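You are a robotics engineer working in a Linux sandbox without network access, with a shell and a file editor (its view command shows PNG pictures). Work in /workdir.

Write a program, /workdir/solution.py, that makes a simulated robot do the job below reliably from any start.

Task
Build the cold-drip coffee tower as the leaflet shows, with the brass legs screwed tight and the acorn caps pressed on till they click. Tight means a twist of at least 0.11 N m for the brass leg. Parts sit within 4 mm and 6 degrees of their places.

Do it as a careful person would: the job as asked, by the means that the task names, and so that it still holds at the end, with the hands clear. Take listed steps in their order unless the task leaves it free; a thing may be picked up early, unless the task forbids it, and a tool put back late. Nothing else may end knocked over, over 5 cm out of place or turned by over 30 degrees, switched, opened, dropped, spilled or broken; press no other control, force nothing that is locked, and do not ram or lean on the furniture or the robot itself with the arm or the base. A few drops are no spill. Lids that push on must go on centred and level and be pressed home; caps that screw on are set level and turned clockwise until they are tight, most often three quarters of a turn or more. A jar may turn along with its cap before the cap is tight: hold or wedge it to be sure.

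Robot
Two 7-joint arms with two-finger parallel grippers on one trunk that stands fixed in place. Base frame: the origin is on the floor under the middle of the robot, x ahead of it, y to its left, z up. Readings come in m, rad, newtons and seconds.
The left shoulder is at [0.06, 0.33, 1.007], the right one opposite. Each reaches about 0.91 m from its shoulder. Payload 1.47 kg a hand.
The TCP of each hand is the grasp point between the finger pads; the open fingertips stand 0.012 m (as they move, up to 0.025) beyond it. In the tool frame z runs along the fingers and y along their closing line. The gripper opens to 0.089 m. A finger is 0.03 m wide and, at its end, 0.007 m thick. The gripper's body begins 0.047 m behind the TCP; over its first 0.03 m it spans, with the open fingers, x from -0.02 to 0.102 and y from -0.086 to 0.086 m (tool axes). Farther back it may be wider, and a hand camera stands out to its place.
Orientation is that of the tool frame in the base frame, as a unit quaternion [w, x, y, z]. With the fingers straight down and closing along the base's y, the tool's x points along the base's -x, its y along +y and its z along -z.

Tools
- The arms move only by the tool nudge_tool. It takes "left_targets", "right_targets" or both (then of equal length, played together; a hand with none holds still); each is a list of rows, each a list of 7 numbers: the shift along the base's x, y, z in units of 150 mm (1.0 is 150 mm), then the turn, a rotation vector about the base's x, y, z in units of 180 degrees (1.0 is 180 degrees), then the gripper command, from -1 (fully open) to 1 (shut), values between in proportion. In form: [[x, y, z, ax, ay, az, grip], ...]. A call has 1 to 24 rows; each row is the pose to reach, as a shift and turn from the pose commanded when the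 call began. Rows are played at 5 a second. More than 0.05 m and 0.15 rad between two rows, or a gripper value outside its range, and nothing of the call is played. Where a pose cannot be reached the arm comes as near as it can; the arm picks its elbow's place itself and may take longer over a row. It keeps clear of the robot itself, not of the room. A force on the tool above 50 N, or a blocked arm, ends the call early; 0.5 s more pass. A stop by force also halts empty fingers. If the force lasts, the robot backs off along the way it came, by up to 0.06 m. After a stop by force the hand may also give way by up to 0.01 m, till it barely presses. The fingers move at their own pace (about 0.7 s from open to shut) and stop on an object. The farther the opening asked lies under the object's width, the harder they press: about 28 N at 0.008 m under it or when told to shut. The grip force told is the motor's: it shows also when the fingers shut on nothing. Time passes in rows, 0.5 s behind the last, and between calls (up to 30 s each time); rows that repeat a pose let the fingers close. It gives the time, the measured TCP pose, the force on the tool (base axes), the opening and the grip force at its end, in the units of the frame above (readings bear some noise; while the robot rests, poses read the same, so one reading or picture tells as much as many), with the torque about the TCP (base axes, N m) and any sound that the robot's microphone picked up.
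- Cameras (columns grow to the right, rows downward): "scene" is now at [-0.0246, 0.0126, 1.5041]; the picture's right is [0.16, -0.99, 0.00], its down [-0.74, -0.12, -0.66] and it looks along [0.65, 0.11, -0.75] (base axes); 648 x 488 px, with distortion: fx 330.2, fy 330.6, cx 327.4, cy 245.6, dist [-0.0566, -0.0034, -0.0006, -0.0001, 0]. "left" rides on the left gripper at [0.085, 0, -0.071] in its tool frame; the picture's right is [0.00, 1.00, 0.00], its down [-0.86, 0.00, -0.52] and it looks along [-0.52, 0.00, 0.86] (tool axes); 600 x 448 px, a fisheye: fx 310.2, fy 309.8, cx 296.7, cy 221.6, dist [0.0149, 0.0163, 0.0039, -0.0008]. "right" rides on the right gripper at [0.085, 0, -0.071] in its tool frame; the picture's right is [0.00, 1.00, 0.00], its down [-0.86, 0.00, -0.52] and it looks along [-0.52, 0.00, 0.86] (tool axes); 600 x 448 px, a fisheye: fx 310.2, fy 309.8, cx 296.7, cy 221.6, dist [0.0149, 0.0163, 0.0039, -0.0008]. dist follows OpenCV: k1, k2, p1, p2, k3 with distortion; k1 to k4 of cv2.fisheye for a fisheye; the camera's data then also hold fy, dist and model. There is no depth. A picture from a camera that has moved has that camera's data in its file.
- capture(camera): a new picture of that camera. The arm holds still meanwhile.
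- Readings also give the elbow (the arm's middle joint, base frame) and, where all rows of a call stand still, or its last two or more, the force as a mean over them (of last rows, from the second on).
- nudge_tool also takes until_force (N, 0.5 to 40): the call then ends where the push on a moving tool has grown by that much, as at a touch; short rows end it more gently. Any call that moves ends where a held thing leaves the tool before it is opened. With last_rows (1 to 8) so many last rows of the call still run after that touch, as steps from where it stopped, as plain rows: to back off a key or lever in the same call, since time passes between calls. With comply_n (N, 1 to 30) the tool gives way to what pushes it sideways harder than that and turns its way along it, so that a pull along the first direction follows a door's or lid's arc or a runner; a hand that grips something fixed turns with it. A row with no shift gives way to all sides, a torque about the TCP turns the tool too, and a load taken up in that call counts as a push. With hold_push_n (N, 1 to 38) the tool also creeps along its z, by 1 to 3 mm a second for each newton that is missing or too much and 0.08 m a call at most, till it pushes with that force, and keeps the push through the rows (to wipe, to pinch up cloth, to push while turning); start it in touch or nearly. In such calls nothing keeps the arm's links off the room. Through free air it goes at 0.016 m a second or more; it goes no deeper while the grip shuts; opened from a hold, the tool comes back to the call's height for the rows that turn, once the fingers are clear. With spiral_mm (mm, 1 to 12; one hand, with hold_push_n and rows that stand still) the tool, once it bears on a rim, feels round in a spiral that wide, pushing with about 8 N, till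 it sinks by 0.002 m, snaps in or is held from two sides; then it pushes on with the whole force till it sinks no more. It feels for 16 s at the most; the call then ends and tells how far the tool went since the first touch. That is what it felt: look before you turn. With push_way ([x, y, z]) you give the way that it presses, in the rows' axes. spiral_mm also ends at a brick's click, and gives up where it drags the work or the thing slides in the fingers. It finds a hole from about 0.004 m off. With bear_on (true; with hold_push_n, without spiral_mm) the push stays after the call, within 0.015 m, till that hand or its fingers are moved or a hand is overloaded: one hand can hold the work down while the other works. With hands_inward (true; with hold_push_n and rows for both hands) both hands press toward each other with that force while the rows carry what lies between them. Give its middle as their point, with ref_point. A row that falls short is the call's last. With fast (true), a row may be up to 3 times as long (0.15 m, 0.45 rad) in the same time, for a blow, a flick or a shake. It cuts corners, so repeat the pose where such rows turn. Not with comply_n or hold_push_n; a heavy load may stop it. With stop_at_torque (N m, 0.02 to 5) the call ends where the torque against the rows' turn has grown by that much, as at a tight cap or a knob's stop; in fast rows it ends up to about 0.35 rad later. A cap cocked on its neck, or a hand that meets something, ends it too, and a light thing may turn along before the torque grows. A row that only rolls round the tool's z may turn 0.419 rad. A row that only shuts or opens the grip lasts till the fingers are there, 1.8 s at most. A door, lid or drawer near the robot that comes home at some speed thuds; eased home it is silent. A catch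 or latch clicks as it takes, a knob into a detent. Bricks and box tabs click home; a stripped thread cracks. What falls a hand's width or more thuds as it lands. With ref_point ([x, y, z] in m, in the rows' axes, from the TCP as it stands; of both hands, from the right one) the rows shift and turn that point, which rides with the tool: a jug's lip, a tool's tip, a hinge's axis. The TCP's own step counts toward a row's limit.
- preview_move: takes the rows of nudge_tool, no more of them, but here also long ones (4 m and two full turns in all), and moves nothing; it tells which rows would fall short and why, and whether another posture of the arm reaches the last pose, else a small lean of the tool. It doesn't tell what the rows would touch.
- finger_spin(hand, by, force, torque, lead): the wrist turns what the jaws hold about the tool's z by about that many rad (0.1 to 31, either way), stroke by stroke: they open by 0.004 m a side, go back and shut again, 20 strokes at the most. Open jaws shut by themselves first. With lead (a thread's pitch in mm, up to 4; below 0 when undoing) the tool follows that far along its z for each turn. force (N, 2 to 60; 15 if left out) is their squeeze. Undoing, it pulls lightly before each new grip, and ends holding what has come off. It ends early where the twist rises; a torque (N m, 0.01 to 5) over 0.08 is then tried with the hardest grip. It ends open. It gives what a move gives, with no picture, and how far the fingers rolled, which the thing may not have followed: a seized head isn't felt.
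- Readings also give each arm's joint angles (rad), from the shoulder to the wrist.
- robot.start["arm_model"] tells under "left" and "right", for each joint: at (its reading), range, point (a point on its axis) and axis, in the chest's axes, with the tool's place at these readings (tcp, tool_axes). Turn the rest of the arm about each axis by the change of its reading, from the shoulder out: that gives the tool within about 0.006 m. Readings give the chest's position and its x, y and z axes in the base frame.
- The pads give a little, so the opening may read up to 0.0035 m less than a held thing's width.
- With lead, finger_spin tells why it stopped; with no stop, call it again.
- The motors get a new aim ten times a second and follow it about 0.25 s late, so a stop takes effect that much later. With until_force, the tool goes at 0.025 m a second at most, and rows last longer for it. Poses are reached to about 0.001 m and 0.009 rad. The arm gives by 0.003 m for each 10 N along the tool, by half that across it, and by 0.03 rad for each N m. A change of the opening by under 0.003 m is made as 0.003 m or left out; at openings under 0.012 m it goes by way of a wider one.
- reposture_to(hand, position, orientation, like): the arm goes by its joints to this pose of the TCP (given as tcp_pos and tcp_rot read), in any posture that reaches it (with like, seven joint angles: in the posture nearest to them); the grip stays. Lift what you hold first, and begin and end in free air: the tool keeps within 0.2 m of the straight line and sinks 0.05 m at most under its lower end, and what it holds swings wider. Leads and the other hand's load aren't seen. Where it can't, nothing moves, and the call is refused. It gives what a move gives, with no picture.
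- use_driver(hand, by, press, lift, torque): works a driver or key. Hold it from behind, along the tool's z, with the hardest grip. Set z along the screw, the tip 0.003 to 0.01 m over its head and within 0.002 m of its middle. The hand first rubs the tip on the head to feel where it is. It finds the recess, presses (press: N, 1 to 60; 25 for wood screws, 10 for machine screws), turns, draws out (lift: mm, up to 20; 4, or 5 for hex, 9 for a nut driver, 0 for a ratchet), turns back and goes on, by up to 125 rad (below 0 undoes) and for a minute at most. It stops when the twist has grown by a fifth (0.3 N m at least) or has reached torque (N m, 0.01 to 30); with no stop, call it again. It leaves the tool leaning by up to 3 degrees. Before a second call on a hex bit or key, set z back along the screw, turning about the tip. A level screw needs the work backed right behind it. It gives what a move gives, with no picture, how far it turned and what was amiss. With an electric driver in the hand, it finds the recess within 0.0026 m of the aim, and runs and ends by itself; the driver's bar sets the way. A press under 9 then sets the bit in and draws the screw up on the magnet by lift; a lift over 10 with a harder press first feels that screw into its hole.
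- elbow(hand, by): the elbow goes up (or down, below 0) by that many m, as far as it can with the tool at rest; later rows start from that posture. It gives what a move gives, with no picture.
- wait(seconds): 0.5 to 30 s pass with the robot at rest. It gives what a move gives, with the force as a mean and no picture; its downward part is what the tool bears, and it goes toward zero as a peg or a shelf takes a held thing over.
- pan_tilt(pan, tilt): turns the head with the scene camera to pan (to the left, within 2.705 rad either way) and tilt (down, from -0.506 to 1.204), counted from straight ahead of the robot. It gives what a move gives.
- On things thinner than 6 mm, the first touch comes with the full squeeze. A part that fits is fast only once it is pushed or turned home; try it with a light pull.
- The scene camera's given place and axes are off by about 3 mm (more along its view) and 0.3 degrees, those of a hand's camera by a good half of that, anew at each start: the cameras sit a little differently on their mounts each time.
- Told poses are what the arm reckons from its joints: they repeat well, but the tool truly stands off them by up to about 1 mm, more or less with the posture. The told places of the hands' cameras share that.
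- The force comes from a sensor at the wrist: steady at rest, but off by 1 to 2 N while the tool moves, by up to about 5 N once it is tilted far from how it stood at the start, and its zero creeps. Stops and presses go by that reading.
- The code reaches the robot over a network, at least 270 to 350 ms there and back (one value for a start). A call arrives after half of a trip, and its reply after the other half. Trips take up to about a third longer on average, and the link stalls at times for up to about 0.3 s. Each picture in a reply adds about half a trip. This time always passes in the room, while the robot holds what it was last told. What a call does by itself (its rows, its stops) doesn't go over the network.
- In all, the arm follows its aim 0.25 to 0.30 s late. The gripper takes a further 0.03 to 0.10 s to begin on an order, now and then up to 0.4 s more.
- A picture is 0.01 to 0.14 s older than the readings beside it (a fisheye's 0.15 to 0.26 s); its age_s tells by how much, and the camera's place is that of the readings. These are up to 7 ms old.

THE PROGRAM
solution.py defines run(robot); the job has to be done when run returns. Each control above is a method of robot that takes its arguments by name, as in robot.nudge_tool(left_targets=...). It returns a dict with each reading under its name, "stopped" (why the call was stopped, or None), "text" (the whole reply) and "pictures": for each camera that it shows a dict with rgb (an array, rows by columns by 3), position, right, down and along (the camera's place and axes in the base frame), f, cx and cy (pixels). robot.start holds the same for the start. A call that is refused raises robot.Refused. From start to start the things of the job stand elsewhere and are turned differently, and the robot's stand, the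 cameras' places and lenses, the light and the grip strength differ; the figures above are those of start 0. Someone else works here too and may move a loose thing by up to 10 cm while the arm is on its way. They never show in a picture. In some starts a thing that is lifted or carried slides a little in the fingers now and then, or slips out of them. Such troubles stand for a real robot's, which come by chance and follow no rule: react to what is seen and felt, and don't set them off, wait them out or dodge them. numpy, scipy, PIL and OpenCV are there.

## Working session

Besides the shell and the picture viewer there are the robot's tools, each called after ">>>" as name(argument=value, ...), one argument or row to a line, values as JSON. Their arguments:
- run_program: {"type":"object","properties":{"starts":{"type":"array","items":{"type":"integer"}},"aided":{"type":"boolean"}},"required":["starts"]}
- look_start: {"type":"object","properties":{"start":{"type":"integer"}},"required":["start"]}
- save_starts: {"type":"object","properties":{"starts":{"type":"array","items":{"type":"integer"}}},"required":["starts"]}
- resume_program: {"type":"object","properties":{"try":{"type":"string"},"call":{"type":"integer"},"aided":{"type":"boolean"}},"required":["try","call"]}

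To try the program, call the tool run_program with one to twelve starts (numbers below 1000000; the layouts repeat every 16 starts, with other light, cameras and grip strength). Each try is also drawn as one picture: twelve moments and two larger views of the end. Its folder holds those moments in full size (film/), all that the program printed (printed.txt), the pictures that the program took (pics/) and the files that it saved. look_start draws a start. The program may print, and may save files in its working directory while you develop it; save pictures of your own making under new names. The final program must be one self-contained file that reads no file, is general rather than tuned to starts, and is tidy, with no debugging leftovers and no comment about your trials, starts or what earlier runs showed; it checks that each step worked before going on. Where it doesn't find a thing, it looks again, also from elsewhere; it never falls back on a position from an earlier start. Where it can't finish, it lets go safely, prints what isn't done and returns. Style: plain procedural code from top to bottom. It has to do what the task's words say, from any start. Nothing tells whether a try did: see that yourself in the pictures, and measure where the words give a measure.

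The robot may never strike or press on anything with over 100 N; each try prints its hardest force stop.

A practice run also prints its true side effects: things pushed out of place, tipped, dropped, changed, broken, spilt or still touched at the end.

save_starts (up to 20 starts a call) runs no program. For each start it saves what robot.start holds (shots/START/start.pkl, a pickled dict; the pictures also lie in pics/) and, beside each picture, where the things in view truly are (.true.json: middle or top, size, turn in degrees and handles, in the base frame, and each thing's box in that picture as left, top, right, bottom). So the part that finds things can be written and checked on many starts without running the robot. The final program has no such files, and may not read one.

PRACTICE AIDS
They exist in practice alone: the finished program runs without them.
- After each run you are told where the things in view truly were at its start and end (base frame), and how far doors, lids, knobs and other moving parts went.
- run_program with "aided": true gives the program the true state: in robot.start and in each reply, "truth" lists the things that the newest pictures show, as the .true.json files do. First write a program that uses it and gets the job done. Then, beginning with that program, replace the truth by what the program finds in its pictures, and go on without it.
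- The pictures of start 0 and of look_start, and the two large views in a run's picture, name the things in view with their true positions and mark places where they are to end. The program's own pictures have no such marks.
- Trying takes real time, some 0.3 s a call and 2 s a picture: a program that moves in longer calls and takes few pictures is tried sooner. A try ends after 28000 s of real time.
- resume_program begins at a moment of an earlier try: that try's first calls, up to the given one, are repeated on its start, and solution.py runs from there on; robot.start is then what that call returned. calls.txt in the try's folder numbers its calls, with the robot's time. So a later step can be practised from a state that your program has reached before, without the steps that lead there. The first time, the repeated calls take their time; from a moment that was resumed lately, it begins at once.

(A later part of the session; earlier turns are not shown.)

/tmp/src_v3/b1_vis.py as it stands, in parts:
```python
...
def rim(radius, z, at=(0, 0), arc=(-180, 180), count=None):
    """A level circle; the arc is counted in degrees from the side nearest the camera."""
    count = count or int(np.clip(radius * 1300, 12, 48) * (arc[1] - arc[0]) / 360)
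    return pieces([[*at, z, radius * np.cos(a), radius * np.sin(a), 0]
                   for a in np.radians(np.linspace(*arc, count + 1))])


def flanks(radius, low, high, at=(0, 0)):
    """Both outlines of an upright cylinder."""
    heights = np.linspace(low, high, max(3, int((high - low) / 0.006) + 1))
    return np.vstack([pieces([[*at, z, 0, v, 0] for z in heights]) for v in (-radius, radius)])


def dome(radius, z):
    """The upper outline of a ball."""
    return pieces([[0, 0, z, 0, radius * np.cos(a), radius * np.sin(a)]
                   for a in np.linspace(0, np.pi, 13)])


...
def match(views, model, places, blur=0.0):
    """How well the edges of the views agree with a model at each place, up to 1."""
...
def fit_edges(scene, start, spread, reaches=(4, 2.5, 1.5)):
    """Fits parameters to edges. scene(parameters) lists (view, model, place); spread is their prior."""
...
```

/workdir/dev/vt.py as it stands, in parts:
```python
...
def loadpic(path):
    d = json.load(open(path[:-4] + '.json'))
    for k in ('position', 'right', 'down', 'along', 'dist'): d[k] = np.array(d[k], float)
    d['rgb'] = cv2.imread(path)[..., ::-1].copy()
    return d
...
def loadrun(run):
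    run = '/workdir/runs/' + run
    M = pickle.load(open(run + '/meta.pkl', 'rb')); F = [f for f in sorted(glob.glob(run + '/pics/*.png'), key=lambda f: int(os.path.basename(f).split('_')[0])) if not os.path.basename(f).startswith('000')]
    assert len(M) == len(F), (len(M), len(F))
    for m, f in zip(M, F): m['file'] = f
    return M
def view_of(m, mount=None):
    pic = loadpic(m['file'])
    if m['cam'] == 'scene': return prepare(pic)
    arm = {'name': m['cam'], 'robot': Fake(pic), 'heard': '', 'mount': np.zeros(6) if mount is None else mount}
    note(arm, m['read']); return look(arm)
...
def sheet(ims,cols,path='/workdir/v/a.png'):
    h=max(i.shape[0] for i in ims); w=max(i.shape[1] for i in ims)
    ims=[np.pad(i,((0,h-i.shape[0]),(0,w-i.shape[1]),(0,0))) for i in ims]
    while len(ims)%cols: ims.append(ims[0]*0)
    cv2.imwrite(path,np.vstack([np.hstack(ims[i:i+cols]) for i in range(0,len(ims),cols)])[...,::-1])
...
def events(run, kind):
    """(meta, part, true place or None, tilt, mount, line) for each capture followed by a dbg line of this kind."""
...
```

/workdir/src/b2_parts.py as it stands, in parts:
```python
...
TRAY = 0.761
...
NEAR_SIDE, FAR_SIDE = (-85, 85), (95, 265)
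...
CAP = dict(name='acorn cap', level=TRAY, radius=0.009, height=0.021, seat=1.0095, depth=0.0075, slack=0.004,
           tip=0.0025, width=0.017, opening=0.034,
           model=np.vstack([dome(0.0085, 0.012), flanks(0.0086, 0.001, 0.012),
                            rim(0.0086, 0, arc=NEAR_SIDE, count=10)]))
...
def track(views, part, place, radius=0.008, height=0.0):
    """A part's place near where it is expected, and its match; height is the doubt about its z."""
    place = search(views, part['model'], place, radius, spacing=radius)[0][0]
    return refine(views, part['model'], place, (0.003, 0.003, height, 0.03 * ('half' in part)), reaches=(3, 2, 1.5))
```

```bash
cd /workdir && for r in 33 34 40 45 36 43; do echo "## $r"; grep -E "hold acorn|over seat|seated acorn|cap touch|=====.*(cap|press)" runs/022_start$r/log.txt | awk '/===== cap4/{p=1} p' | sed 's/  */ /g' | cut -c1-130 | head -$([ $r = 34 -o $r = 40 ] && echo 22 || echo 14); done
```

```text
## 33
 > ===== cap4 call 380
 > hold acorn cap [-0.3 -0.1 0.7 0. -0.7] 0.7685 [ 0.2 -0.1 2.4 0. -11.6] 0.7994 
 > hold acorn cap [ 0. 0.1 0. 0. -0.1] 0.2138 [ 1.3 -0.1 4.6 0. -4.6] 0.5158 
 > over seat [0.2 0.4 4.7]
 > hold acorn cap [-0. -0.1 0.1 0. -0.2] 0.5012 [ 0.3 -0.1 0.7 0. 0.6] 0.4982 
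 > over seat [0.3 0. 5. ]
 > hold acorn cap [ 0.2 -0.1 0.1 0. -0.5] 0.6929 [ 0.8 -0.1 2.5 0. -8.6] 0.7341 
 > hold acorn cap [-0.6 0. 0.4 0. 0.4] 0.4565 [ 1.5 -0.1 4.3 0. -12. ] 0.6083 
 > over seat [-0.4 0. 0.6]
 > seated acorn cap [0.8 0.7 0. 0. ] 0.5783 
 > ===== cap3 call 446
 > hold acorn cap [ 0.3 -0. 0.4 0. -0.8] 0.7377 [ 1.1 -0. 1.8 0. -6.6] 0.765 
 > hold acorn cap [-0.2 -0. 0.4 0. -0.2] 0.6062 [ 0.6 0. 1.6 0. -10.5] 0.6413 
 > over seat [-0.2 0.3 0.6]
## 34
 > ===== cap4 call 406
 > hold acorn cap [-0.2 0.1 0.5 0. -0.4] 0.6774 [ 0.4 -0.2 2.6 0. -7.5] 0.7721 
 > hold acorn cap [-0.1 0.3 0.1 0. 0. ] 0.3521 [ 1.2 -0.1 4.6 0. -9.7] 0.6142 
 > over seat [0.1 0.1 5. ]
 > hold acorn cap [ 0.1 -0. 0.2 0. -0.5] 0.6292 [ 0.4 -0. 0.9 0. -0.3] 0.6435 
 > over seat [0.3 0.3 5.1]
 > hold acorn cap [-0.1 0.2 0.4 0. -0.5] 0.5939 [ 0.6 -0.1 2.7 0. -8.6] 0.7245 
 > hold acorn cap [ 0. 0.3 0. 0. -0.1] 0.3699 [ 1.4 -0.1 5. 0. -10. ] 0.6171 
 > over seat [0.4 0.3 5.2]
 > hold acorn cap [ 0.1 0. 0.3 0. -0.6] 0.5939 [ 0.4 0.1 1.2 0. -2.6] 0.6147 
 > over seat [0.1 0.3 5.1]
 > hold acorn cap [-0.2 0.1 0.6 0. -0.5] 0.6167 [ 1. -0.2 3.7 0. -4.2] 0.7453 
 > hold acorn cap [-0. 0.5 0.1 0. -0.2] 0.3838 [ 1.8 -0.1 6. 0. -11. ] 0.653 
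 > over seat [0.3 0.1 5.6]
 > hold acorn cap [-0. 0. 0.2 0. -0.3] 0.5433 [ 0.3 -0. 1. 0. -0.8] 0.5554 
 > over seat [ 0.4 -0.1 5.9]
 > hold acorn cap [-0.1 -0.1 0.4 0. -0.4] 0.6795 [ 0.4 -0.2 2.3 0. -6.2] 0.7519 
 > hold acorn cap [-0. 0.2 0.2 0. -0.2] 0.423 [ 1.2 -0.1 4.5 0. -9.2] 0.6457 
 > over seat [0.1 1. 5. ]
 > hold acorn cap [ 0. -0.1 0.2 0. -0.4] 0.5563 [ 0.4 -0.1 1. 0. -1.2] 0.5619 
 > over seat [0.4 0.7 5.5]
 > hold acorn cap [-0.2 -0.1 0.6 0. -0.7] 0.6731 [ 0.5 -0.2 2.5 0. -5.9] 0.7431 
## 40
 > ===== cap4 call 374
 > hold acorn cap [-0.3 0.3 0.5 0. -0.2] 0.5614 [ 1. -0.2 4. 0. -7.2] 0.7126 
 > hold acorn cap [-1. 0.2 0.6 0. 0.6] 0.347 [ 1.9 -0.2 5.9 0. -6.3] 0.5911 
 > over seat [0.8 0.8 5.8]
 > hold acorn cap [-0. 0.1 0.1 0. -0.2] 0.5577 [-0.2 0. -0.1 0. -5.1] 0.5509 
 > over seat [0. 0.2 6.6]
 > hold acorn cap [ 0. 0.2 0.3 0. -0.4] 0.5583 [ 1.4 -0.2 4. 0. -4.1] 0.7649 
 > hold acorn cap [-0.2 0.2 0.2 0. -0. ] 0.3343 [ 1.9 -0.3 5.6 0. -7. ] 0.6611 
 > over seat [0.6 0.3 5.8]
 > hold acorn cap [ 0.1 0. 0.2 0. -0.4] 0.6347 [0.4 0. 0.8 0. 0.7] 0.6357 
 > over seat [0.5 0. 6.1]
 > hold acorn cap [-0.6 0.2 0.7 0. -0. ] 0.664 [ 1.3 -0.2 4.3 0. -0.1] 0.8037 
 > hold acorn cap [-1.1 -0. 0.8 0. 0.7] 0.3717 [ 1.7 -0.3 5.7 0. -7.1] 0.6138 
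 > over seat [0.2 0.2 5.8]
 > hold acorn cap [ 0.1 0.1 -0. 0. -0.1] 0.5015 [0.5 0. 0.6 0. 2.4] 0.4998 
 > over seat [0.1 0.3 5.9]
 > hold acorn cap [-0.3 -0.3 0.7 0. -0.6] 0.7398 [ 0.6 -0.2 3.1 0. -11.6] 0.7998 
 > hold acorn cap [-0.3 0.3 0.3 0. 0.1] 0.3327 [ 1.1 -0.2 4.6 0. -10.6] 0.6136 
 > over seat [0.1 0.3 5. ]
 > hold acorn cap [ 0.1 0.1 0.4 0. -0.6] 0.5279 [ 0.7 0. 1.7 0. -7.9] 0.5577 
 > over seat [0.8 0.1 5.3]
 > hold acorn cap [-0.2 0.3 0.4 0. -0.3] 0.584 [ 0.6 -0.1 3. 0. -12.5] 0.7493 
## 45
 > ===== cap4 call 406
 > hold acorn cap [-0.2 -0.5 0. 0. 0.3] 0.6362 [ 0.2 -0.5 1.2 0. 4.6] 0.6271 
 > hold acorn cap [-0.2 -0.4 0.3 0. -0.3] 0.5438 [ 0.9 -0.7 4.4 0. 1.8] 0.5924 
 > over seat [-0.3 0.2 0.8]
 > seated acorn cap [-1.1 0.9 0. 0. ] 0.6328 
 > ===== cap3 call 430
 > hold acorn cap [-0.5 -0.4 0.3 0. 0.2] 0.6942 [ 0.1 -0.4 2.1 0. -3.1] 0.6881 
 > hold acorn cap [-0.3 -0.2 0.1 0. 0.3] 0.4143 [ 0.2 -0.5 3.5 0. -5.3] 0.5374 
 > over seat [-0.2 -0.2 0.1]
 > seated acorn cap [-0.6 -0.9 0. 0. ] 0.7445 
 > ===== cap2 call 453
 > hold acorn cap [ 0.1 -0.3 0.5 0. -0.6] 0.845 [ 0.6 -0.3 1.5 0. -3.6] 0.8604 
 > hold acorn cap [ 0.1 -0.4 0.4 0. -0.4] 0.7165 [ 0.7 -0.4 1.3 0. -2.8] 0.7154 
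 > over seat [ 0.3 -0.1 0.9]
## 36
 > ===== cap4 call 395
 > hold acorn cap [ 0.2 -0. 0.1 0. -0.4] 0.6489 [ 1.6 -0.3 3.2 0. -11.6] 0.7931 
 > hold acorn cap [-0.1 -0.2 0.1 0. 0.1] 0.4214 [ 1.9 -0.2 4.2 0. -7.2] 0.536 
 > over seat [0. 0.2 0.4]
 > seated acorn cap [-0. 1.8 0. 0. ] 0.6111 
 > ===== cap3 call 418
 > hold acorn cap [-0. 0. 0.6 0. -0.7] 0.7338 [ 1.3 -0.2 3.1 0. -5.2] 0.8085 
 > hold acorn cap [-0.2 0.1 0.4 0. -0.1] 0.4702 [ 1.7 -0.2 3.9 0. -6.4] 0.6481 
 > over seat [0. 0.1 0.7]
 > seated acorn cap [-0.1 -1.1 0. 0. ] 0.6151 
 > ===== cap2 call 441
 > hold acorn cap [ 0.3 -0.3 0.4 0. -0.7] 0.8345 [ 1.4 -0.3 1.6 0. 0.4] 0.8654 
 > hold acorn cap [ 0.2 -0.1 0.5 0. -0.6] 0.7933 [ 1. -0.2 1.5 0. -4.2] 0.8313 
 > over seat [0.5 0.3 1.8]
## 43
 > ===== cap4 call 378
 > hold acorn cap [ 0.1 0. 0.5 0. -0.8] 0.756 [ 0.8 -0. 2.5 0. -7.7] 0.786 
 > hold acorn cap [ 0.3 0.1 -0.3 0. -0.1] 0.3314 [ 1. 0. 3. 0. -11.1] 0.5591 
 > over seat [0.2 0.2 3.6]
 > seated acorn cap [-1.2 -1. 0. 0. ] 0.5702 
 > ===== cap3 call 401
 > hold acorn cap [ 0.2 -0. 0.5 0. -0.7] 0.7806 [ 0.9 -0. 1.5 0. -4.4] 0.7972 
 > hold acorn cap [ 0.1 -0. 0.5 0. -0.6] 0.7158 [ 0.9 -0.1 1.6 0. -6.3] 0.7025 
 > over seat [0.2 0.4 0.9]
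 > seated acorn cap [0.2 1.1 0. 0. ] 0.5433 
 > ===== cap2 call 424
 > hold acorn cap [ 0.3 -0. 0.7 0. -0.9] 0.793 [ 1.3 -0. 2.1 0. -9.2] 0.8082 
 > hold acorn cap [ 0.2 0.1 0.5 0. -0.6] 0.7321 [ 1.7 -0. 2.2 0. -5.1] 0.7614 
 > over seat [0.1 0.3 0.7]
```

```bash
cd /workdir && cat > /tmp/t22.py <<'E'
exec(open('/workdir/dev/vt.py').read())
ims=[]
for run in ('022_start34','022_start40','022_start33'):
    E=[e for e in events(run,'hold') if e[1] is CAP]
    for m,part,P,tilt,mount,l in E[:4]:
        im=loadpic(m['file'])['rgb']
        ims.append(cv2.resize(im[150:330,210:390],None,fx=2.2,fy=2.2,interpolation=cv2.INTER_CUBIC))
sheet(ims,4)
E
python3 /tmp/t22.py
```

```text
(no output)
```

View /workdir/v/a.png

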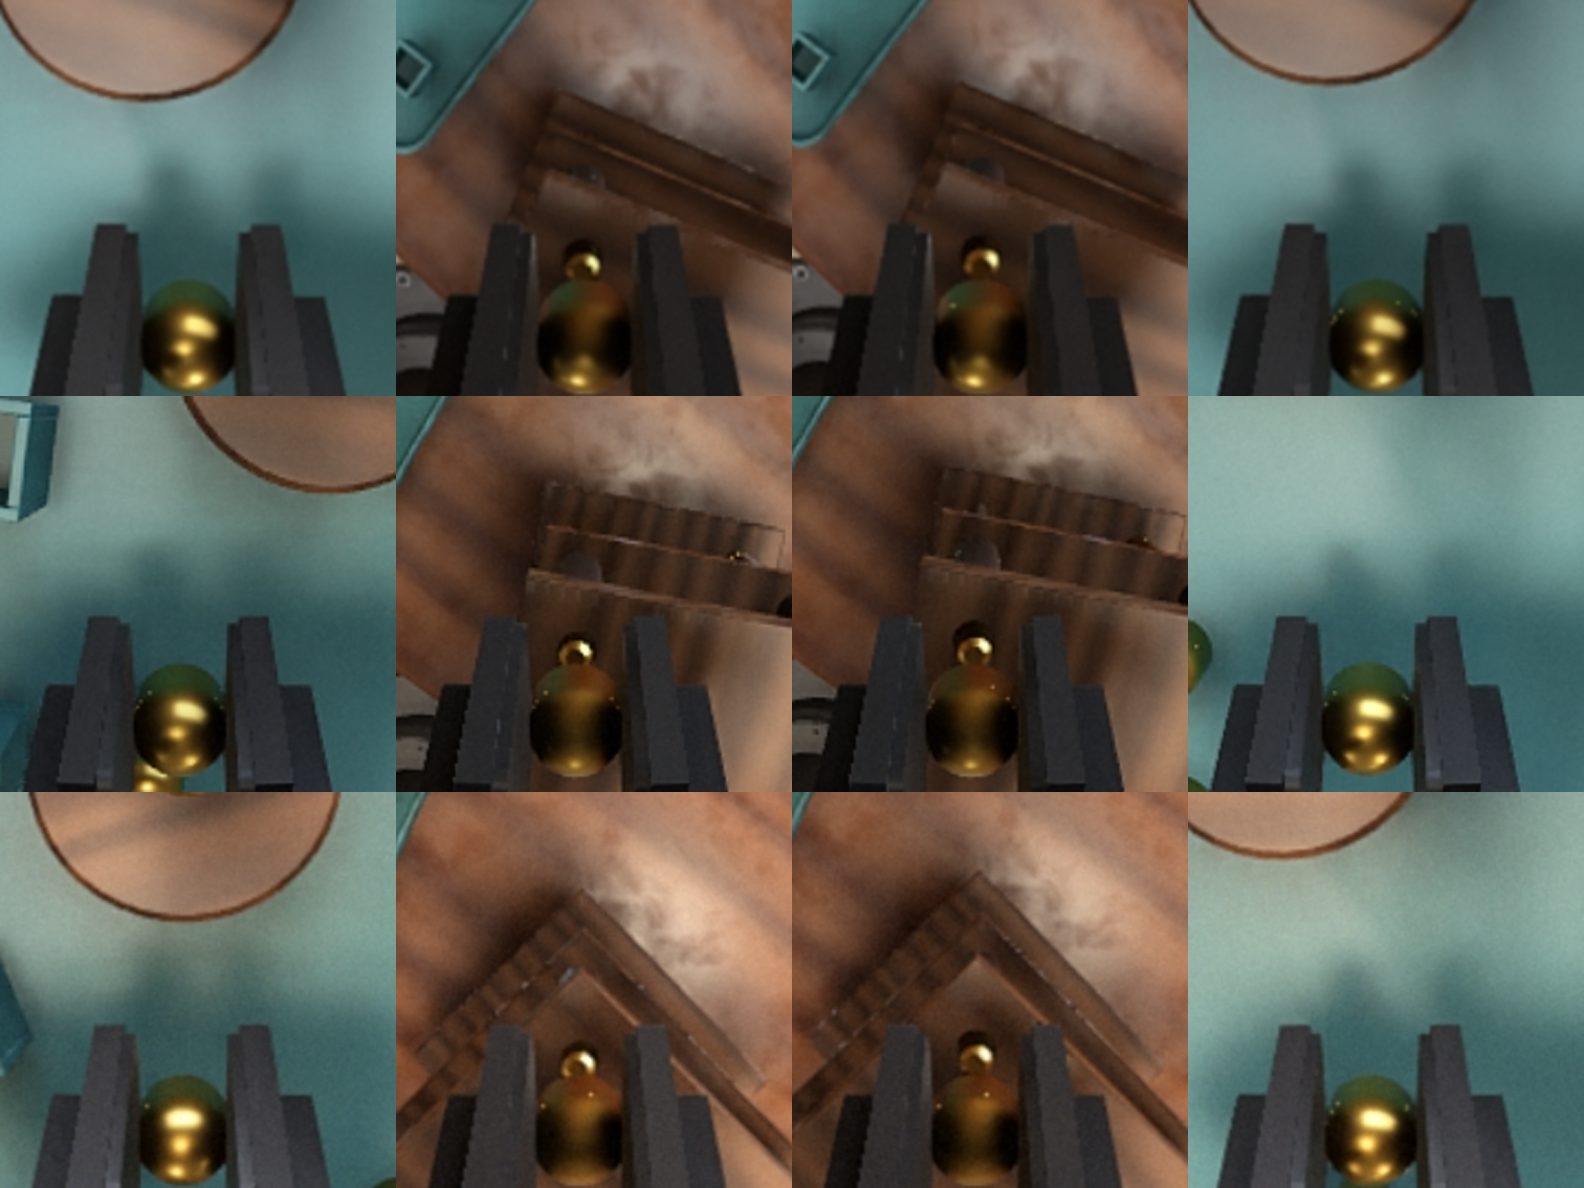

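```bash
cd /workdir && awk '/===== cap1/{p=1} p' runs/022_start34/log.txt | sed 's/  */ /g; s/J6,7 \[[^]]*\]//' | cut -c1-150 | sed -n '12,62p'; echo; awk '/===== press/{p=1} p' runs/022_start40/log.txt | sed 's/  */ /g; s/J6,7 \[[^]]*\]//' | cut -c1-130 | head -60
```

```text
 698 1912.2 r 513.3 -86.7 830.4 F[0.7, -2.0, -0.7] Tz-0.01 gap33.6  
 699 1914.9 r 513.2 -86.7 788.3 F[1.1, -1.7, 0.0] Tz0.0 gap33.6  {'until_force': 3} 
 700 1916.2 r 513.3 -86.7 788.8 F[1.1, -1.7, -0.3] Tz0.0 gap33.6  
 701 capture right #184
 > sighted acorn cap [-0.1 -0. 0. 0. ] 0.5827 
 702 1918.5 r 513.3 -86.8 788.7 F[1.1, -1.6, -0.3] Tz0.0 gap33.6  
 703 1920.1 r 513.4 -86.7 788.8 F[1.4, -1.6, -0.1] Tz-0.01 gap17.6  
 704 1922.7 r 513.4 -86.6 829.1 F[0.8, -1.9, -0.7] Tz-0.01 gap0.0  row 8 (right hand): the held thing left the tool 
 > SLIPPED
 705 1924.3 r 513.3 -86.6 829.0 F[0.8, -1.8, -0.7] Tz-0.01 gap33.9  
 706 1927.6 r 483.3 -87.0 999.7 F[0.6, -1.3, -1.0] Tz0.06 gap33.9  
 707 capture right #185
 > hunt acorn cap [(array([ 0.5295, -0.1439, 0.761 , 0. ]), 0.6901342840707335)]
 708 1930.9 r 423.3 -6.8 1000.3 F[0.7, -0.9, -0.7] Tz0.05 gap33.9  
 709 capture right #186
 > hunt acorn cap [(array([ 0.5296, -0.1428, 0.761 , 0. ]), 0.644349925753698)]
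 > plan acorn cap 1.2 take [ 0.5296 -0.1428 0.7885 0.3793 0. ] put [0.5317 0.0488 1.037 0.6766 0. ] turns 0 0
 710 1936.2 r 530.0 -143.2 826.4 F[1.2, -1.4, -0.5] Tz-0.02 gap33.9  
 711 capture right #187
 > sighted acorn cap [0.7 0.3 0. 0. ] 0.3192 
 712 1938.3 r 529.9 -142.1 826.3 F[1.3, -1.6, -0.5] Tz-0.01 gap33.9  
 713 1940.8 r 529.7 -142.6 788.3 F[0.7, -1.7, -0.9] Tz0.0 gap33.9  {'until_force': 3} 
 714 1942.1 r 529.9 -142.6 788.5 F[1.1, -1.7, -0.9] Tz-0.01 gap33.9  
 715 capture right #188
 > sighted acorn cap [ 0. -0.1 0. 0. ] 0.3189 
 716 1944.3 r 529.9 -142.6 788.4 F[1.0, -1.8, -0.7] Tz-0.01 gap33.9  
 717 1945.5 r 530.2 -142.5 788.6 F[1.4, -1.7, -0.4] Tz-0.01 gap22.4  
 718 1946.8 r 530.0 -142.4 788.6 F[1.2, -1.7, -0.6] Tz0.0 gap33.9  
 719 1948.5 r 530.4 -142.2 827.1 F[0.9, -1.7, -0.6] Tz-0.01 gap33.9  
 720 1951.4 r 500.6 -142.4 1000.2 F[1.0, -1.3, -0.3] Tz0.06 gap33.9  
 721 capture right #189
 > hunt acorn cap [(array([ 0.5274, -0.1447, 0.761 , 0. ]), 0.6083831679268576)]
 722 1954.7 r 440.0 -62.3 1000.4 F[1.0, -1.1, -0.6] Tz0.06 gap33.9  
 723 capture right #190
 > hunt acorn cap [(array([ 0.5275, -0.1446, 0.761 , 0. ]), 0.600084728090184)]
 > plan acorn cap 1.2 take [ 0.5275 -0.1446 0.7885 0.3776 0. ] put [0.5317 0.0488 1.037 0.6766 0. ] turns 0 0
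 724 1959.7 r 527.4 -144.5 826.7 F[0.8, -1.6, -0.6] Tz-0.01 gap33.9  
 725 capture right #191
 > sighted acorn cap [ 1.5 -1.4 0. 0. ] 0.4741 
 726 1961.8 r 529.2 -146.3 827.0 F[0.9, -1.2, -0.5] Tz-0.01 gap33.9  
 727 1964.4 r 528.9 -146.1 788.6 F[1.6, -1.7, -0.8] Tz-0.01 gap33.9  {'until_force': 3} 
 728 1965.7 r 528.9 -146.1 788.6 F[1.5, -1.7, -0.6] Tz0.0 gap33.9  
 729 capture right #192
 > sighted acorn cap [-0.2 0.1 0. 0. ] 0.3562 
 730 1967.9 r 528.9 -146.1 788.6 F[1.6, -1.7, -0.7] Tz-0.01 gap33.9  
 731 1969.0 r 528.9 -146.1 788.5 F[1.2, -1.2, -0.7] Tz-0.01 gap22.4  
 732 1970.3 r 528.9 -146.1 788.5 F[1.1, -1.3, -0.8] Tz-0.01 gap33.9  
 733 1972.0 r 528.8 -146.4 826.9 F[1.1, -1.4, -0.6] Tz-0.01 gap33.9  
 734 1974.9 r 498.6 -145.8 999.9 F[1.1, -1.1, -0.7] Tz0.06 gap33.9  
 735 capture right #193
 > hunt acorn cap [(array([ 0.5275, -0.1489, 0.761 , 0. ]), 0.5992415911352651)]

 > ===== press_caps call 374
 > ===== cap4 call 374
 > plan acorn cap 1.979 take [ 0.6874 -0.2023 0.7921 0.2009 0.35 ] put [0.6346 0.1122 1.0406 0.6559 0.35 ] turns 0 0
 375 1126.2 r 552.7 4.0 1107.3 F[-0.4, -0.6, 0.5] Tz0.03 gap34.3  
 376 capture right #104
 > tower narrow-hole shelf [ 1.5 0.4 0. -5.2] 0.6131 TRUE-est -1.4 0.1 z0.0 tilt 0 yaw 0.0
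 377 1129.3 r 617.1 97.2 1068.2 F[-0.2, -0.6, 0.7] Tz0.05 gap34.3  
 378 capture right #105
 > pin [-0.1 0.2] 0.7537
 379 1134.7 r 687.2 -202.4 830.7 F[-0.4, -0.5, 0.7] Tz0.05 gap34.3  
 380 capture right #106
 > sighted acorn cap [ 0.5 -0. 0. 0. ] 0.8066 
 381 1136.8 r 687.3 -202.4 830.9 F[-0.4, -0.6, 0.5] Tz0.05 gap34.3  
 382 1139.3 r 687.8 -202.2 792.0 F[-0.5, -0.6, 0.6] Tz0.06 gap34.3  {'until_force': 3} 
 383 1140.6 r 687.9 -202.2 792.0 F[-0.5, -0.6, 0.7] Tz0.06 gap34.3  
 384 capture right #107
 > sighted acorn cap [-0.2 0.1 0. 0. ] 0.6497 
 385 1142.7 r 688.0 -202.2 792.0 F[-0.4, -0.6, 0.6] Tz0.04 gap34.3  
 386 1144.4 r 687.8 -202.2 792.1 F[-0.4, -0.7, 0.8] Tz0.06 gap18.0  
 387 1146.9 r 687.6 -202.5 832.4 F[-0.4, -0.5, 0.3] Tz0.05 gap18.0  
 388 capture right #108
 > hold acorn cap [-0.3 0.3 0.5 0. -0.2] 0.5614 [ 1. -0.2 4. 0. -7.2] 0.7126 
 389 1152.0 r 636.3 112.5 1083.1 F[-0.2, -0.7, 0.5] Tz0.06 gap18.0  
 390 capture right #109
 > hold acorn cap [-1. 0.2 0.6 0. 0.6] 0.347 [ 1.9 -0.2 5.9 0. -6.3] 0.5911 
 > NOTE slid
 391 1154.8 r 634.7 111.8 1054.7 F[-0.3, -0.6, 0.3] Tz0.06 gap18.0  {'until_force': 4} 
 392 1156.1 r 634.8 111.8 1054.4 F[-0.3, -0.5, 0.3] Tz0.06 gap18.0  
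 393 1157.6 r 635.1 111.9 1044.0 F[0.0, -0.6, 0.1] Tz0.06 gap18.0  {'until_force': 4} 
 394 1159.6 r 635.6 112.5 1040.5 F[0.0, -0.4, 1.6] Tz0.06 gap18.0  {'until_force': 4} row 6 (right hand): TOUCH 
 > over seat [0.8 0.8 5.8]
 395 1161.8 r 634.6 112.0 1040.9 F[0.1, -0.4, 1.9] Tz0.04 gap18.0  {'until_force': 9} row 7 (right hand): TOUCH 
 > NOTE pushed [-0.2 0.3 6.2]
 396 1179.5 r 635.6 112.1 1040.6 F[-0.2, 0.0, 8.6] Tz0.04 gap18.0  {'hold_push_n': 8, 'spiral_mm': 4} ['the right tool went since 
 397 1181.3 r 635.7 111.6 1040.8 F[-0.3, -0.3, 2.0] Tz0.03 gap18.0  {'until_force': 4} row 5 (right hand): TOUCH 
 > after spiral [ 0.9 -0.1 6.1]
 > NOTE not home
 398 1183.4 r 635.2 110.7 1067.6 F[-0.3, -0.4, 0.3] Tz0.04 gap18.0  
 399 1186.2 r 553.5 3.8 1107.8 F[-0.2, -0.8, 0.3] Tz0.05 gap18.0  
 400 capture right #110
 > tower narrow-hole shelf [ 0.3 -0.2 0. -2.5] 0.6191 TRUE-est -1.7 -0.7 z0.0 tilt 0 yaw 0.2
 401 1189.3 r 617.0 96.4 1076.4 F[-0.1, -0.4, 0.3] Tz0.03 gap18.0  
 402 capture right #111
 > pin [-1.3 -1.1] 0.7441
 403 1191.8 r 634.3 110.4 1077.2 F[-0.1, -0.6, 0.2] Tz0.06 gap18.0  
 404 capture right #112
 > hold acorn cap [-0. 0.1 0.1 0. -0.2] 0.5577 [-0.2 0. -0.1 0. -5.1] 0.5509 
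 405 1194.3 r 634.1 109.7 1054.1 F[-0.2, -0.6, 0.3] Tz0.04 gap18.0  {'until_force': 4} 
 406 1195.6 r 634.0 109.8 1054.2 F[-0.2, -0.5, 0.3] Tz0.04 gap18.0  
 407 1197.1 r 633.8 110.0 1044.3 F[0.1, -0.3, 0.1] Tz0.05 gap18.0  {'until_force': 4} 
 408 1199.1 r 634.2 110.3 1041.2 F[0.1, -0.1, 1.3] Tz0.04 gap18.0  {'until_force': 4} row 6 (right hand): TOUCH 
 > over seat [0. 0.2 6.6]
 409 1201.3 r 634.2 110.5 1041.1 F[0.0, -0.3, 1.2] Tz0.05 gap18.0  {'until_force': 9} row 7 (right hand): TOUCH 
 > NOTE pushed [0. 0.4 6.5]
 410 1219.1 r 634.6 109.6 1040.8 F[-0.1, 0.3, 7.3] Tz0.04 gap18.0  {'hold_push_n': 8, 'spiral_mm': 4} ['the right tool went since 
 411 1220.8 r 635.2 109.0 1041.0 F[-0.1, -0.1, 2.0] Tz0.04 gap18.0  {'until_force': 4} row 4 (right hand): TOUCH 
 > after spiral [ 1. -1.1 6.4]
 > NOTE not home
 412 1222.9 r 635.1 108.6 1067.2 F[-0.1, -0.3, 0.1] Tz0.04 gap18.0  
 > NOTE aside [ 0.6616 -0.2502 0.7861 0.2037 0.3436] [ 0.6874 -0.202 0.761 0. ]
```

```bash
cd /workdir && awk '/===== press call/{p=1} p' runs/022_start40/log.txt | sed 's/  */ /g; s/J6,7 \[[^]]*\]//; s/Tz[^ ]* //' | cut -c1-120 | head -48; grep -E "seated acorn|snap" runs/022_start40/log.txt | cut -c1-100; cat > /tmp/t23.py <<'E'
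exec(open('/workdir/dev/vt.py').read())
M=loadrun('022_start34'); ims=[]
for i in (187,188,191,192):
    im=loadpic(M[i]['file'])['rgb']; y=150 if i%2 else 190
    ims.append(cv2.resize(im[y:y+170,215:385],None,fx=2.2,fy=2.2,interpolation=cv2.INTER_CUBIC))
M=loadrun('022_start40')
for m in M[-4:]:
    im=loadpic(m['file'])['rgb']
    ims.append(cv2.resize(im[130:300,215:385],None,fx=2.2,fy=2.2,interpolation=cv2.INTER_CUBIC))
sheet(ims,4)
E
python3 /tmp/t23.py
```

```text
 > ===== press call 760
 761 2068.4 r 572.9 -25.3 1073.3 F[0.6, 0.3, -0.2] gap0.0  
 762 2072.1 r 573.4 -24.9 1053.0 F[0.5, 0.1, 0.6] gap0.0  {'until_force': 4} row 14 (right hand): TOUCH 
 > cap touch [ 0.2 0.1 -0.3]
 763 2073.6 r 573.3 -25.0 1052.9 F[0.4, 0.2, 5.4] gap0.0  
 764 2075.2 r 573.3 -25.0 1052.8 F[0.5, 0.2, 8.8] gap0.0  
 765 2076.6 r 573.8 -24.7 1052.7 F[0.0, 0.2, 12.4] gap0.0  
 766 2078.2 r 573.4 -24.8 1052.2 F[-0.2, 0.0, 16.3] gap0.0  ['heard: snap']
 767 2079.9 r 572.7 -25.6 1073.2 F[0.6, 0.2, -0.3] gap0.0  
 768 2084.8 r 399.6 -420.4 1100.0 F[0.5, 0.2, -0.2] gap88.8  
 769 2089.5 l 633.6 112.0 1073.1 F[-0.9, 0.5, -0.6] gap0.0  
 770 2093.0 l 634.2 112.2 1053.2 F[-1.0, 0.8, 0.3] gap0.0  {'until_force': 4} row 13 (left hand): TOUCH 
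 > cap touch [-0.2 -0.1 -0.1]
 771 2094.5 l 634.2 112.1 1053.1 F[-1.1, 0.9, 3.9] gap0.0  
 772 2096.0 l 633.7 112.5 1053.0 F[-0.7, 1.0, 8.3] gap0.0  
 773 2097.5 l 634.1 112.5 1052.9 F[-1.3, 0.9, 12.2] gap0.0  
 774 2099.0 l 634.2 112.4 1052.8 F[-1.7, 1.0, 17.7] gap0.0  
 775 2100.6 l 633.9 112.1 1052.7 F[-1.6, 1.5, 20.9] gap0.0  
 776 2102.1 l 634.2 112.2 1052.1 F[-1.8, 1.3, 24.0] gap0.0  ['heard: snap']
 777 2104.0 l 634.1 112.1 1072.8 F[-0.6, 0.6, -0.7] gap0.0  
 778 2106.5 l 671.3 28.1 1073.1 F[-0.6, 0.2, -0.8] gap0.0  
 779 2110.2 l 671.4 27.8 1053.6 F[-0.7, 0.3, -0.5] gap0.0  {'until_force': 4} row 14 (left hand): TOUCH 
 > cap touch [-0. -0.3 1. ]
 780 2111.7 l 671.4 28.1 1053.4 F[-0.5, -0.1, 4.0] gap0.0  
 781 2113.2 l 671.7 27.6 1053.3 F[-0.9, 0.9, 7.2] gap0.0  
 782 2114.7 l 671.2 27.9 1053.2 F[-0.4, 0.4, 9.9] gap0.0  
 783 2116.2 l 671.2 28.1 1052.8 F[-0.8, 0.5, 13.9] gap0.0  
 784 2117.8 l 671.3 28.2 1052.3 F[-1.9, 0.9, 17.1] gap0.0  
 785 2119.3 l 671.1 28.3 1052.0 F[-2.0, 1.3, 20.6] gap0.0  
 786 2120.8 l 670.6 28.3 1051.9 F[-1.3, 1.5, 23.4] gap0.0  
 787 2122.3 l 670.6 28.4 1051.8 F[-2.0, 1.2, 27.6] gap0.0  
 788 2123.8 l 670.3 28.5 1051.7 F[-1.3, 0.5, 30.4] gap0.0  
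 789 2125.3 l 670.3 28.4 1051.6 F[-1.7, 0.4, 33.5] gap0.0  
 790 2126.8 l 670.0 28.4 1051.5 F[-0.6, 0.4, 37.6] gap0.0  
 791 2128.9 l 671.6 29.0 1072.4 F[-0.8, 0.0, -1.2] gap0.0  
 792 2131.7 l 530.6 61.2 1073.1 F[-0.3, 0.5, 0.0] gap0.0  
 793 2135.1 l 531.4 61.0 1053.4 F[-0.7, 0.5, 0.6] gap0.0  {'until_force': 4} row 13 (left hand): TOUCH 
 > cap touch [ 0.9 -0. 0.1]
 794 2136.6 l 530.8 61.1 1053.2 F[-0.5, 0.7, 5.4] gap0.0  
 795 2138.1 l 531.0 61.1 1053.2 F[-1.0, 0.4, 9.8] gap0.0  
 796 2139.6 l 531.2 60.9 1053.1 F[-1.2, 1.0, 14.3] gap0.0  
 797 2141.2 l 531.0 60.7 1052.9 F[-1.2, 1.2, 20.1] gap0.0  
 798 2142.7 l 531.0 60.5 1052.0 F[-1.3, 1.7, 23.2] gap0.0  ['heard: snap']
 799 2144.5 l 529.2 61.9 1072.8 F[-0.7, 0.7, -0.3] gap0.0  
 800 2149.0 l 398.7 420.9 1100.0 F[-0.7, 0.1, -0.3] gap88.8  
 > Unfinished: an acorn cap does not click
 801 2150.1 l 398.9 420.7 1099.9 F[-0.9, 0.2, -0.3] gap88.8  
 802 2151.7 l 398.9 420.7 1099.9 F[-0.8, 0.3, -0.3] gap88.8  
     > seated acorn cap [-1.4  0.9  0.   0. ] 0.6403 
     > seated acorn cap [-0.7 -1.3  0.   0. ] 0.6409 
     > seated acorn cap [-1.4  0.5  0.   0. ] 0.5826 
     > seated acorn cap [-0.3  0.4  0.   0. ] 0.5827 
 766 2078.2 r 573.4 -24.8 1052.2 F[-0.2, 0.0, 16.3] Tz0.06 gap0.0 J6,7 [1.5, 0.1]   ['heard: snap']
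 776 2102.1 l 634.2 112.2 1052.1 F[-1.8, 1.3, 24.0] Tz-0.06 gap0.0 J6,7 [1.5, 0.2]   ['heard: snap']
 798 2142.7 l 531.0 60.5 1052.0 F[-1.3, 1.7, 23.2] Tz-0.06 gap0.0 J6,7 [1.4, 0.1]   ['heard: snap']
```

View /workdir/v/a.png

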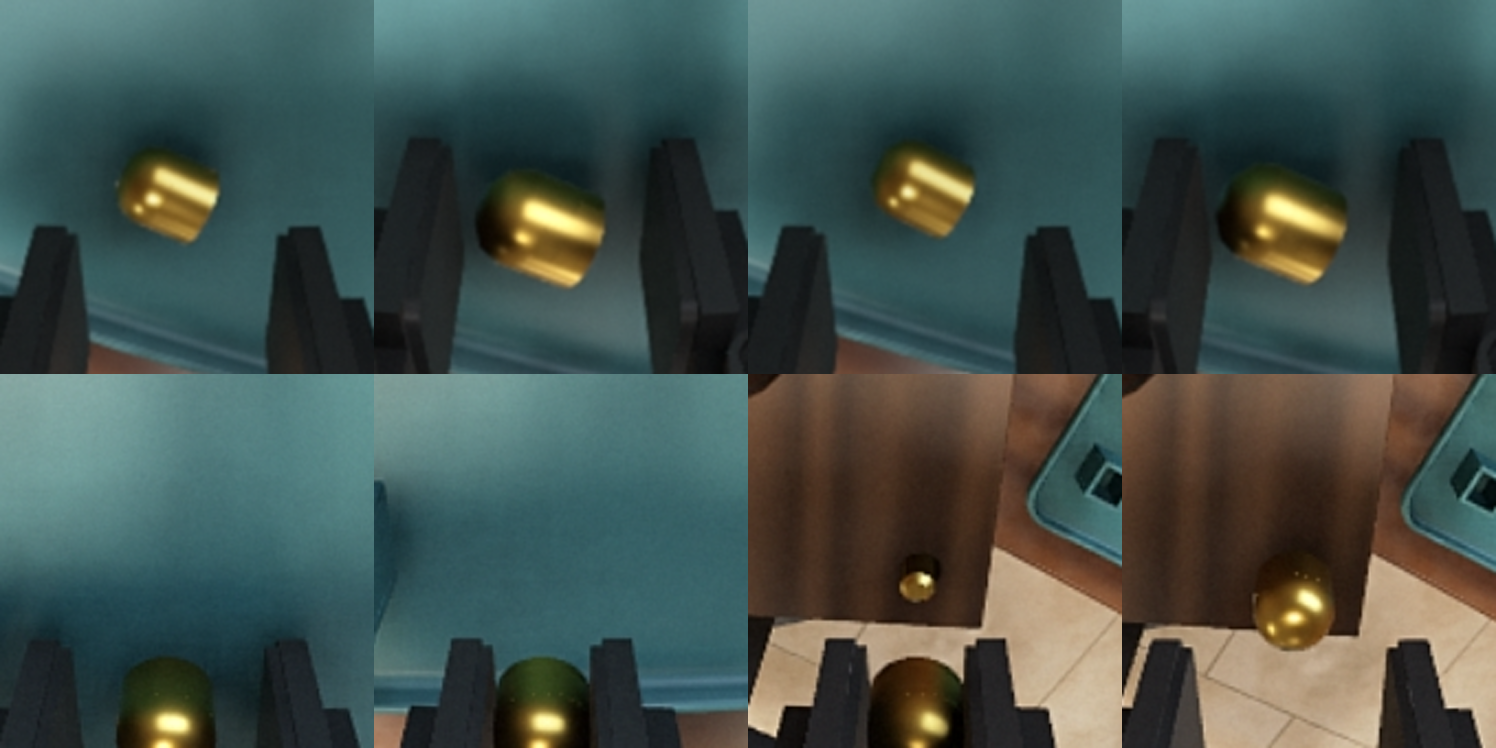

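```bash
cd /workdir && cat > dev/press.py <<'E'
import glob,re,sys,numpy as np
for f in sorted(glob.glob(f'/workdir/runs/{sys.argv[1]}*/log.txt')):
    L=open(f).read().split('\n')
    for i,l in enumerate(L):
        if '> cap touch' in l:
            def p(l):
                m=re.match(r'\s*\d+\s+\S+ (\w) (\S+) (\S+) (\S+) F\[(\S+), (\S+), (\S+)\]',l); return m and (m[1],np.array([float(m[k]) for k in range(2,8)]))
            h,a=p(L[i-1]); _,idle=p(L[i-2]); out=[]
            for l2 in L[i+1:i+17]:
                q=p(l2)
                if not q or q[1][2]>a[2]+5: break
                out.append('%d:%.1f%s'%(q[1][5]-idle[5],a[2]-q[1][2],'*' if 'snap' in l2 else ''))
            r=np.hypot(a[0]-60,a[1]-(330 if h=='l' else -330))
            print(f.split('/')[-2][4:],h,'r%d z%.1f'%(r,a[2]),' '.join(out))
E
python3 dev/press.py 02; python3 dev/press.py 019
```

```text
start20 l r636 z1052.5 5:0.2 8:0.4 11:0.6 14:1.2 17:1.7*
start20 l r682 z1052.8 3:0.2 7:0.3 10:0.5 13:1.5 16:1.6 20:1.7 23:2.1*
start20 l r537 z1052.5 3:0.1 9:0.2 13:0.4 18:0.6 21:1.1 24:1.6*
start20 l r598 z1052.4 3:0.1 8:0.2 12:0.3 17:0.4 21:0.5 24:1.2*
start24 r r618 z1053.2 4:0.1 8:0.2 12:0.3 16:0.4 19:1.2*
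start24 l r631 z1053.2 5:0.2 9:0.2 12:0.3 17:0.4 20:0.8 24:1.2 28:1.4*
start24 l r698 z1052.6 4:0.3 7:0.3 10:0.4 13:0.6 16:1.1 19:1.6 22:1.8 25:1.9 29:2.0 32:2.1 36:2.4*
start24 l r558 z1053.2 6:-0.1 9:0.0 13:0.1 18:0.6 22:1.1*
start33 r r652 z1052.6 4:0.2 9:0.4 11:0.2 15:0.3 18:0.4 21:0.6 25:1.5*
start33 r r584 z1052.6 3:0.1 9:0.2 12:0.4 17:0.5 21:0.5 24:1.3*
start33 l r647 z1053.2 4:0.1 8:0.2 11:0.4 16:0.5 19:0.6 23:1.5 25:1.6 29:1.9*
start33 l r556 z1052.8 3:0.1 9:0.2 13:0.3 17:1.1*
start36 r r584 z1053.1 4:0.1 9:0.3 13:0.6 17:0.7 20:1.3*
start36 l r627 z1052.8 4:0.1 8:0.0 12:0.3 15:0.9*
start36 l r678 z1053.2 3:0.1 8:0.2 11:0.3 14:0.5 17:0.9 20:1.4 23:1.7 26:1.8 30:1.9 33:1.8 36:2.0*
start36 l r533 z1053.1 4:0.2 9:0.3 13:0.4 17:1.5*
start40 r r597 z1053.0 5:0.1 9:0.2 12:0.3 16:0.8*
start40 l r614 z1053.2 4:0.1 8:0.2 12:0.3 18:0.4 21:0.5 24:1.1*
start40 l r682 z1053.6 4:0.2 8:0.3 10:0.4 14:0.8 17:1.3 21:1.6 24:1.7 28:1.8 31:1.9 34:2.0 38:2.1
start40 l r542 z1053.4 5:0.2 9:0.2 14:0.3 20:0.5 23:1.4*
start43 r r641 z1053.4 4:0.1 8:0.2 11:0.3 15:1.0 17:2.0*
start43 r r571 z1053.4 4:0.1 9:0.3 13:0.4 16:1.4*
start43 l r618 z1053.8 3:0.1 8:0.2 12:0.3 15:0.4 19:0.4 24:0.6 26:1.3*
start43 l r526 z1054.0 4:0.1 9:0.2 12:0.3 18:1.0 21:1.6*
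start45 l r535 z1053.6 4:0.1 9:0.3 13:0.4 17:1.5*
start45 l r608 z1053.4 4:0.1 8:0.2 11:0.3 15:1.1*
start45 l r462 z1053.3 5:0.2 10:0.3 14:0.4 18:1.1*
start45 l r541 z1053.5 4:0.1 9:0.1 12:0.2 17:0.3 21:0.4 25:0.5 29:1.6*
start16 l r546 z1053.1 4:0.2 9:0.2 12:0.4 15:1.4*
start16 l r450 z1053.2 6:0.1 10:0.3 14:0.5 19:0.7 23:1.0 27:1.6*
start16 l r553 z1053.0 4:0.2 9:0.4 12:0.5 16:1.3*
start16 l r458 z1053.0 4:0.1 10:0.1 14:0.4 19:1.4*
start18 l r569 z1052.7 5:0.2 9:0.3 11:1.2*
start18 l r642 z1053.0 5:0.2 8:0.3 11:1.4 14:1.6*
start18 l r496 z1052.9 6:0.2 9:0.3 13:0.4 19:0.5 22:1.5*
start18 l r576 z1052.7 3:-0.1 9:0.0 12:0.1 16:1.1*
start21 l r519 z1053.4 5:0.1 9:0.2 13:0.5 18:0.5 21:0.8 25:1.4*
start21 l r597 z1053.3 4:0.1 9:0.3 12:0.4 16:0.6 19:1.3*
start21 l r453 z1053.5 6:0.2 10:0.3 14:0.4 19:0.6 22:1.4*
start21 l r539 z1053.4 5:0.1 8:0.2 12:0.3 17:0.6 20:1.3*
start22 r r624 z1051.5 5:0.2 10:0.5 13:1.2*
start22 r r530 z1052.1 6:0.2 11:0.4 15:0.5 21:1.6*
start22 l r534 z1053.2 4:0.2 9:0.3 13:0.6 18:0.9 20:1.7*
start22 l r509 z1053.0 4:0.2 9:0.4 13:1.3*
start23 l r540 z1053.4 4:0.2 9:0.3 13:0.4 17:0.5 21:0.6 25:1.4*
start23 l r618 z1053.4 3:0.1 8:0.3 11:0.3 16:0.6 19:1.4*
start23 l r475 z1053.2 5:0.2 10:0.4 13:1.2*
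start23 l r562 z1053.4 3:0.1 8:0.2 12:0.2 17:0.4 20:1.2*
```

```bash
cd /workdir && cat > /tmp/t24.py <<'E'
exec(open('/workdir/dev/vt.py').read())
def capm(rd,zd,rf,z0): return np.vstack([dome(rd, zd), flanks(rf, 0.001, zd), rim(rf, z0, arc=NEAR_SIDE, count=10)])
res=[]
for run in ('022_start45','022_start36','022_start43','022_start33','022_start40'):
    E=[e for e in events(run,'sighted') if e[1] is CAP][:8]
    for a,b in zip(E[::2],E[1::2]):
        V=[view_of(e[0],e[4]) for e in (a,b)]
        tcp=np.array(b[0]['read']['right_tcp_pos'])
        P,_=track(V,CAP,np.array([*tcp[:2],TRAY,0]))
        sc=lambda p:[(v,capm(*p[2:]),np.array([p[0],p[1],TRAY,0])) for v in V]
        p=fit_edges(sc,[*P[:2],0.0085,0.012,0.0086,0],[.002,.002,.001,.002,.001,0],reaches=(4,3,2,1.5))
        res.append([*(p[:2]-P[:2])*1000,*p[2:]*1000,match(V,CAP['model'],P)[0],match(V,capm(*p[2:]),np.array([*p[:2],TRAY,0]))[0]])
res=np.array(res); print(res.round(2)[::2]); print(np.median(res,0))
E
python3 /tmp/t24.py
```

```text
[[ 0.06  0.5   8.74 13.12  8.82  0.    0.75  0.79]
 [ 0.34  0.31  8.34 13.42  8.22  0.    0.67  0.69]
 [-0.15  0.08  8.9  12.4   8.73  0.    0.7   0.76]
 [ 0.24  0.02  9.01 11.79  8.7   0.    0.77  0.82]
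 [ 0.36 -0.15  8.85 11.05  8.28  0.    0.7   0.72]
 [ 0.06 -0.07  8.93 11.6   8.56  0.    0.79  0.8 ]
 [ 0.27 -0.08  8.91 10.55  8.44  0.    0.68  0.61]
 [ 0.07  0.06  8.8  11.96  8.65  0.    0.82  0.83]
 [ 0.09 -0.07  8.67 13.75  8.59  0.    0.73  0.79]
 [-0.14  0.1   8.75 12.72  8.78  0.    0.69  0.77]]
[ 0.0775  0.0093  8.8074 12.1139  8.63    0.      0.7392  0.782 ]
```

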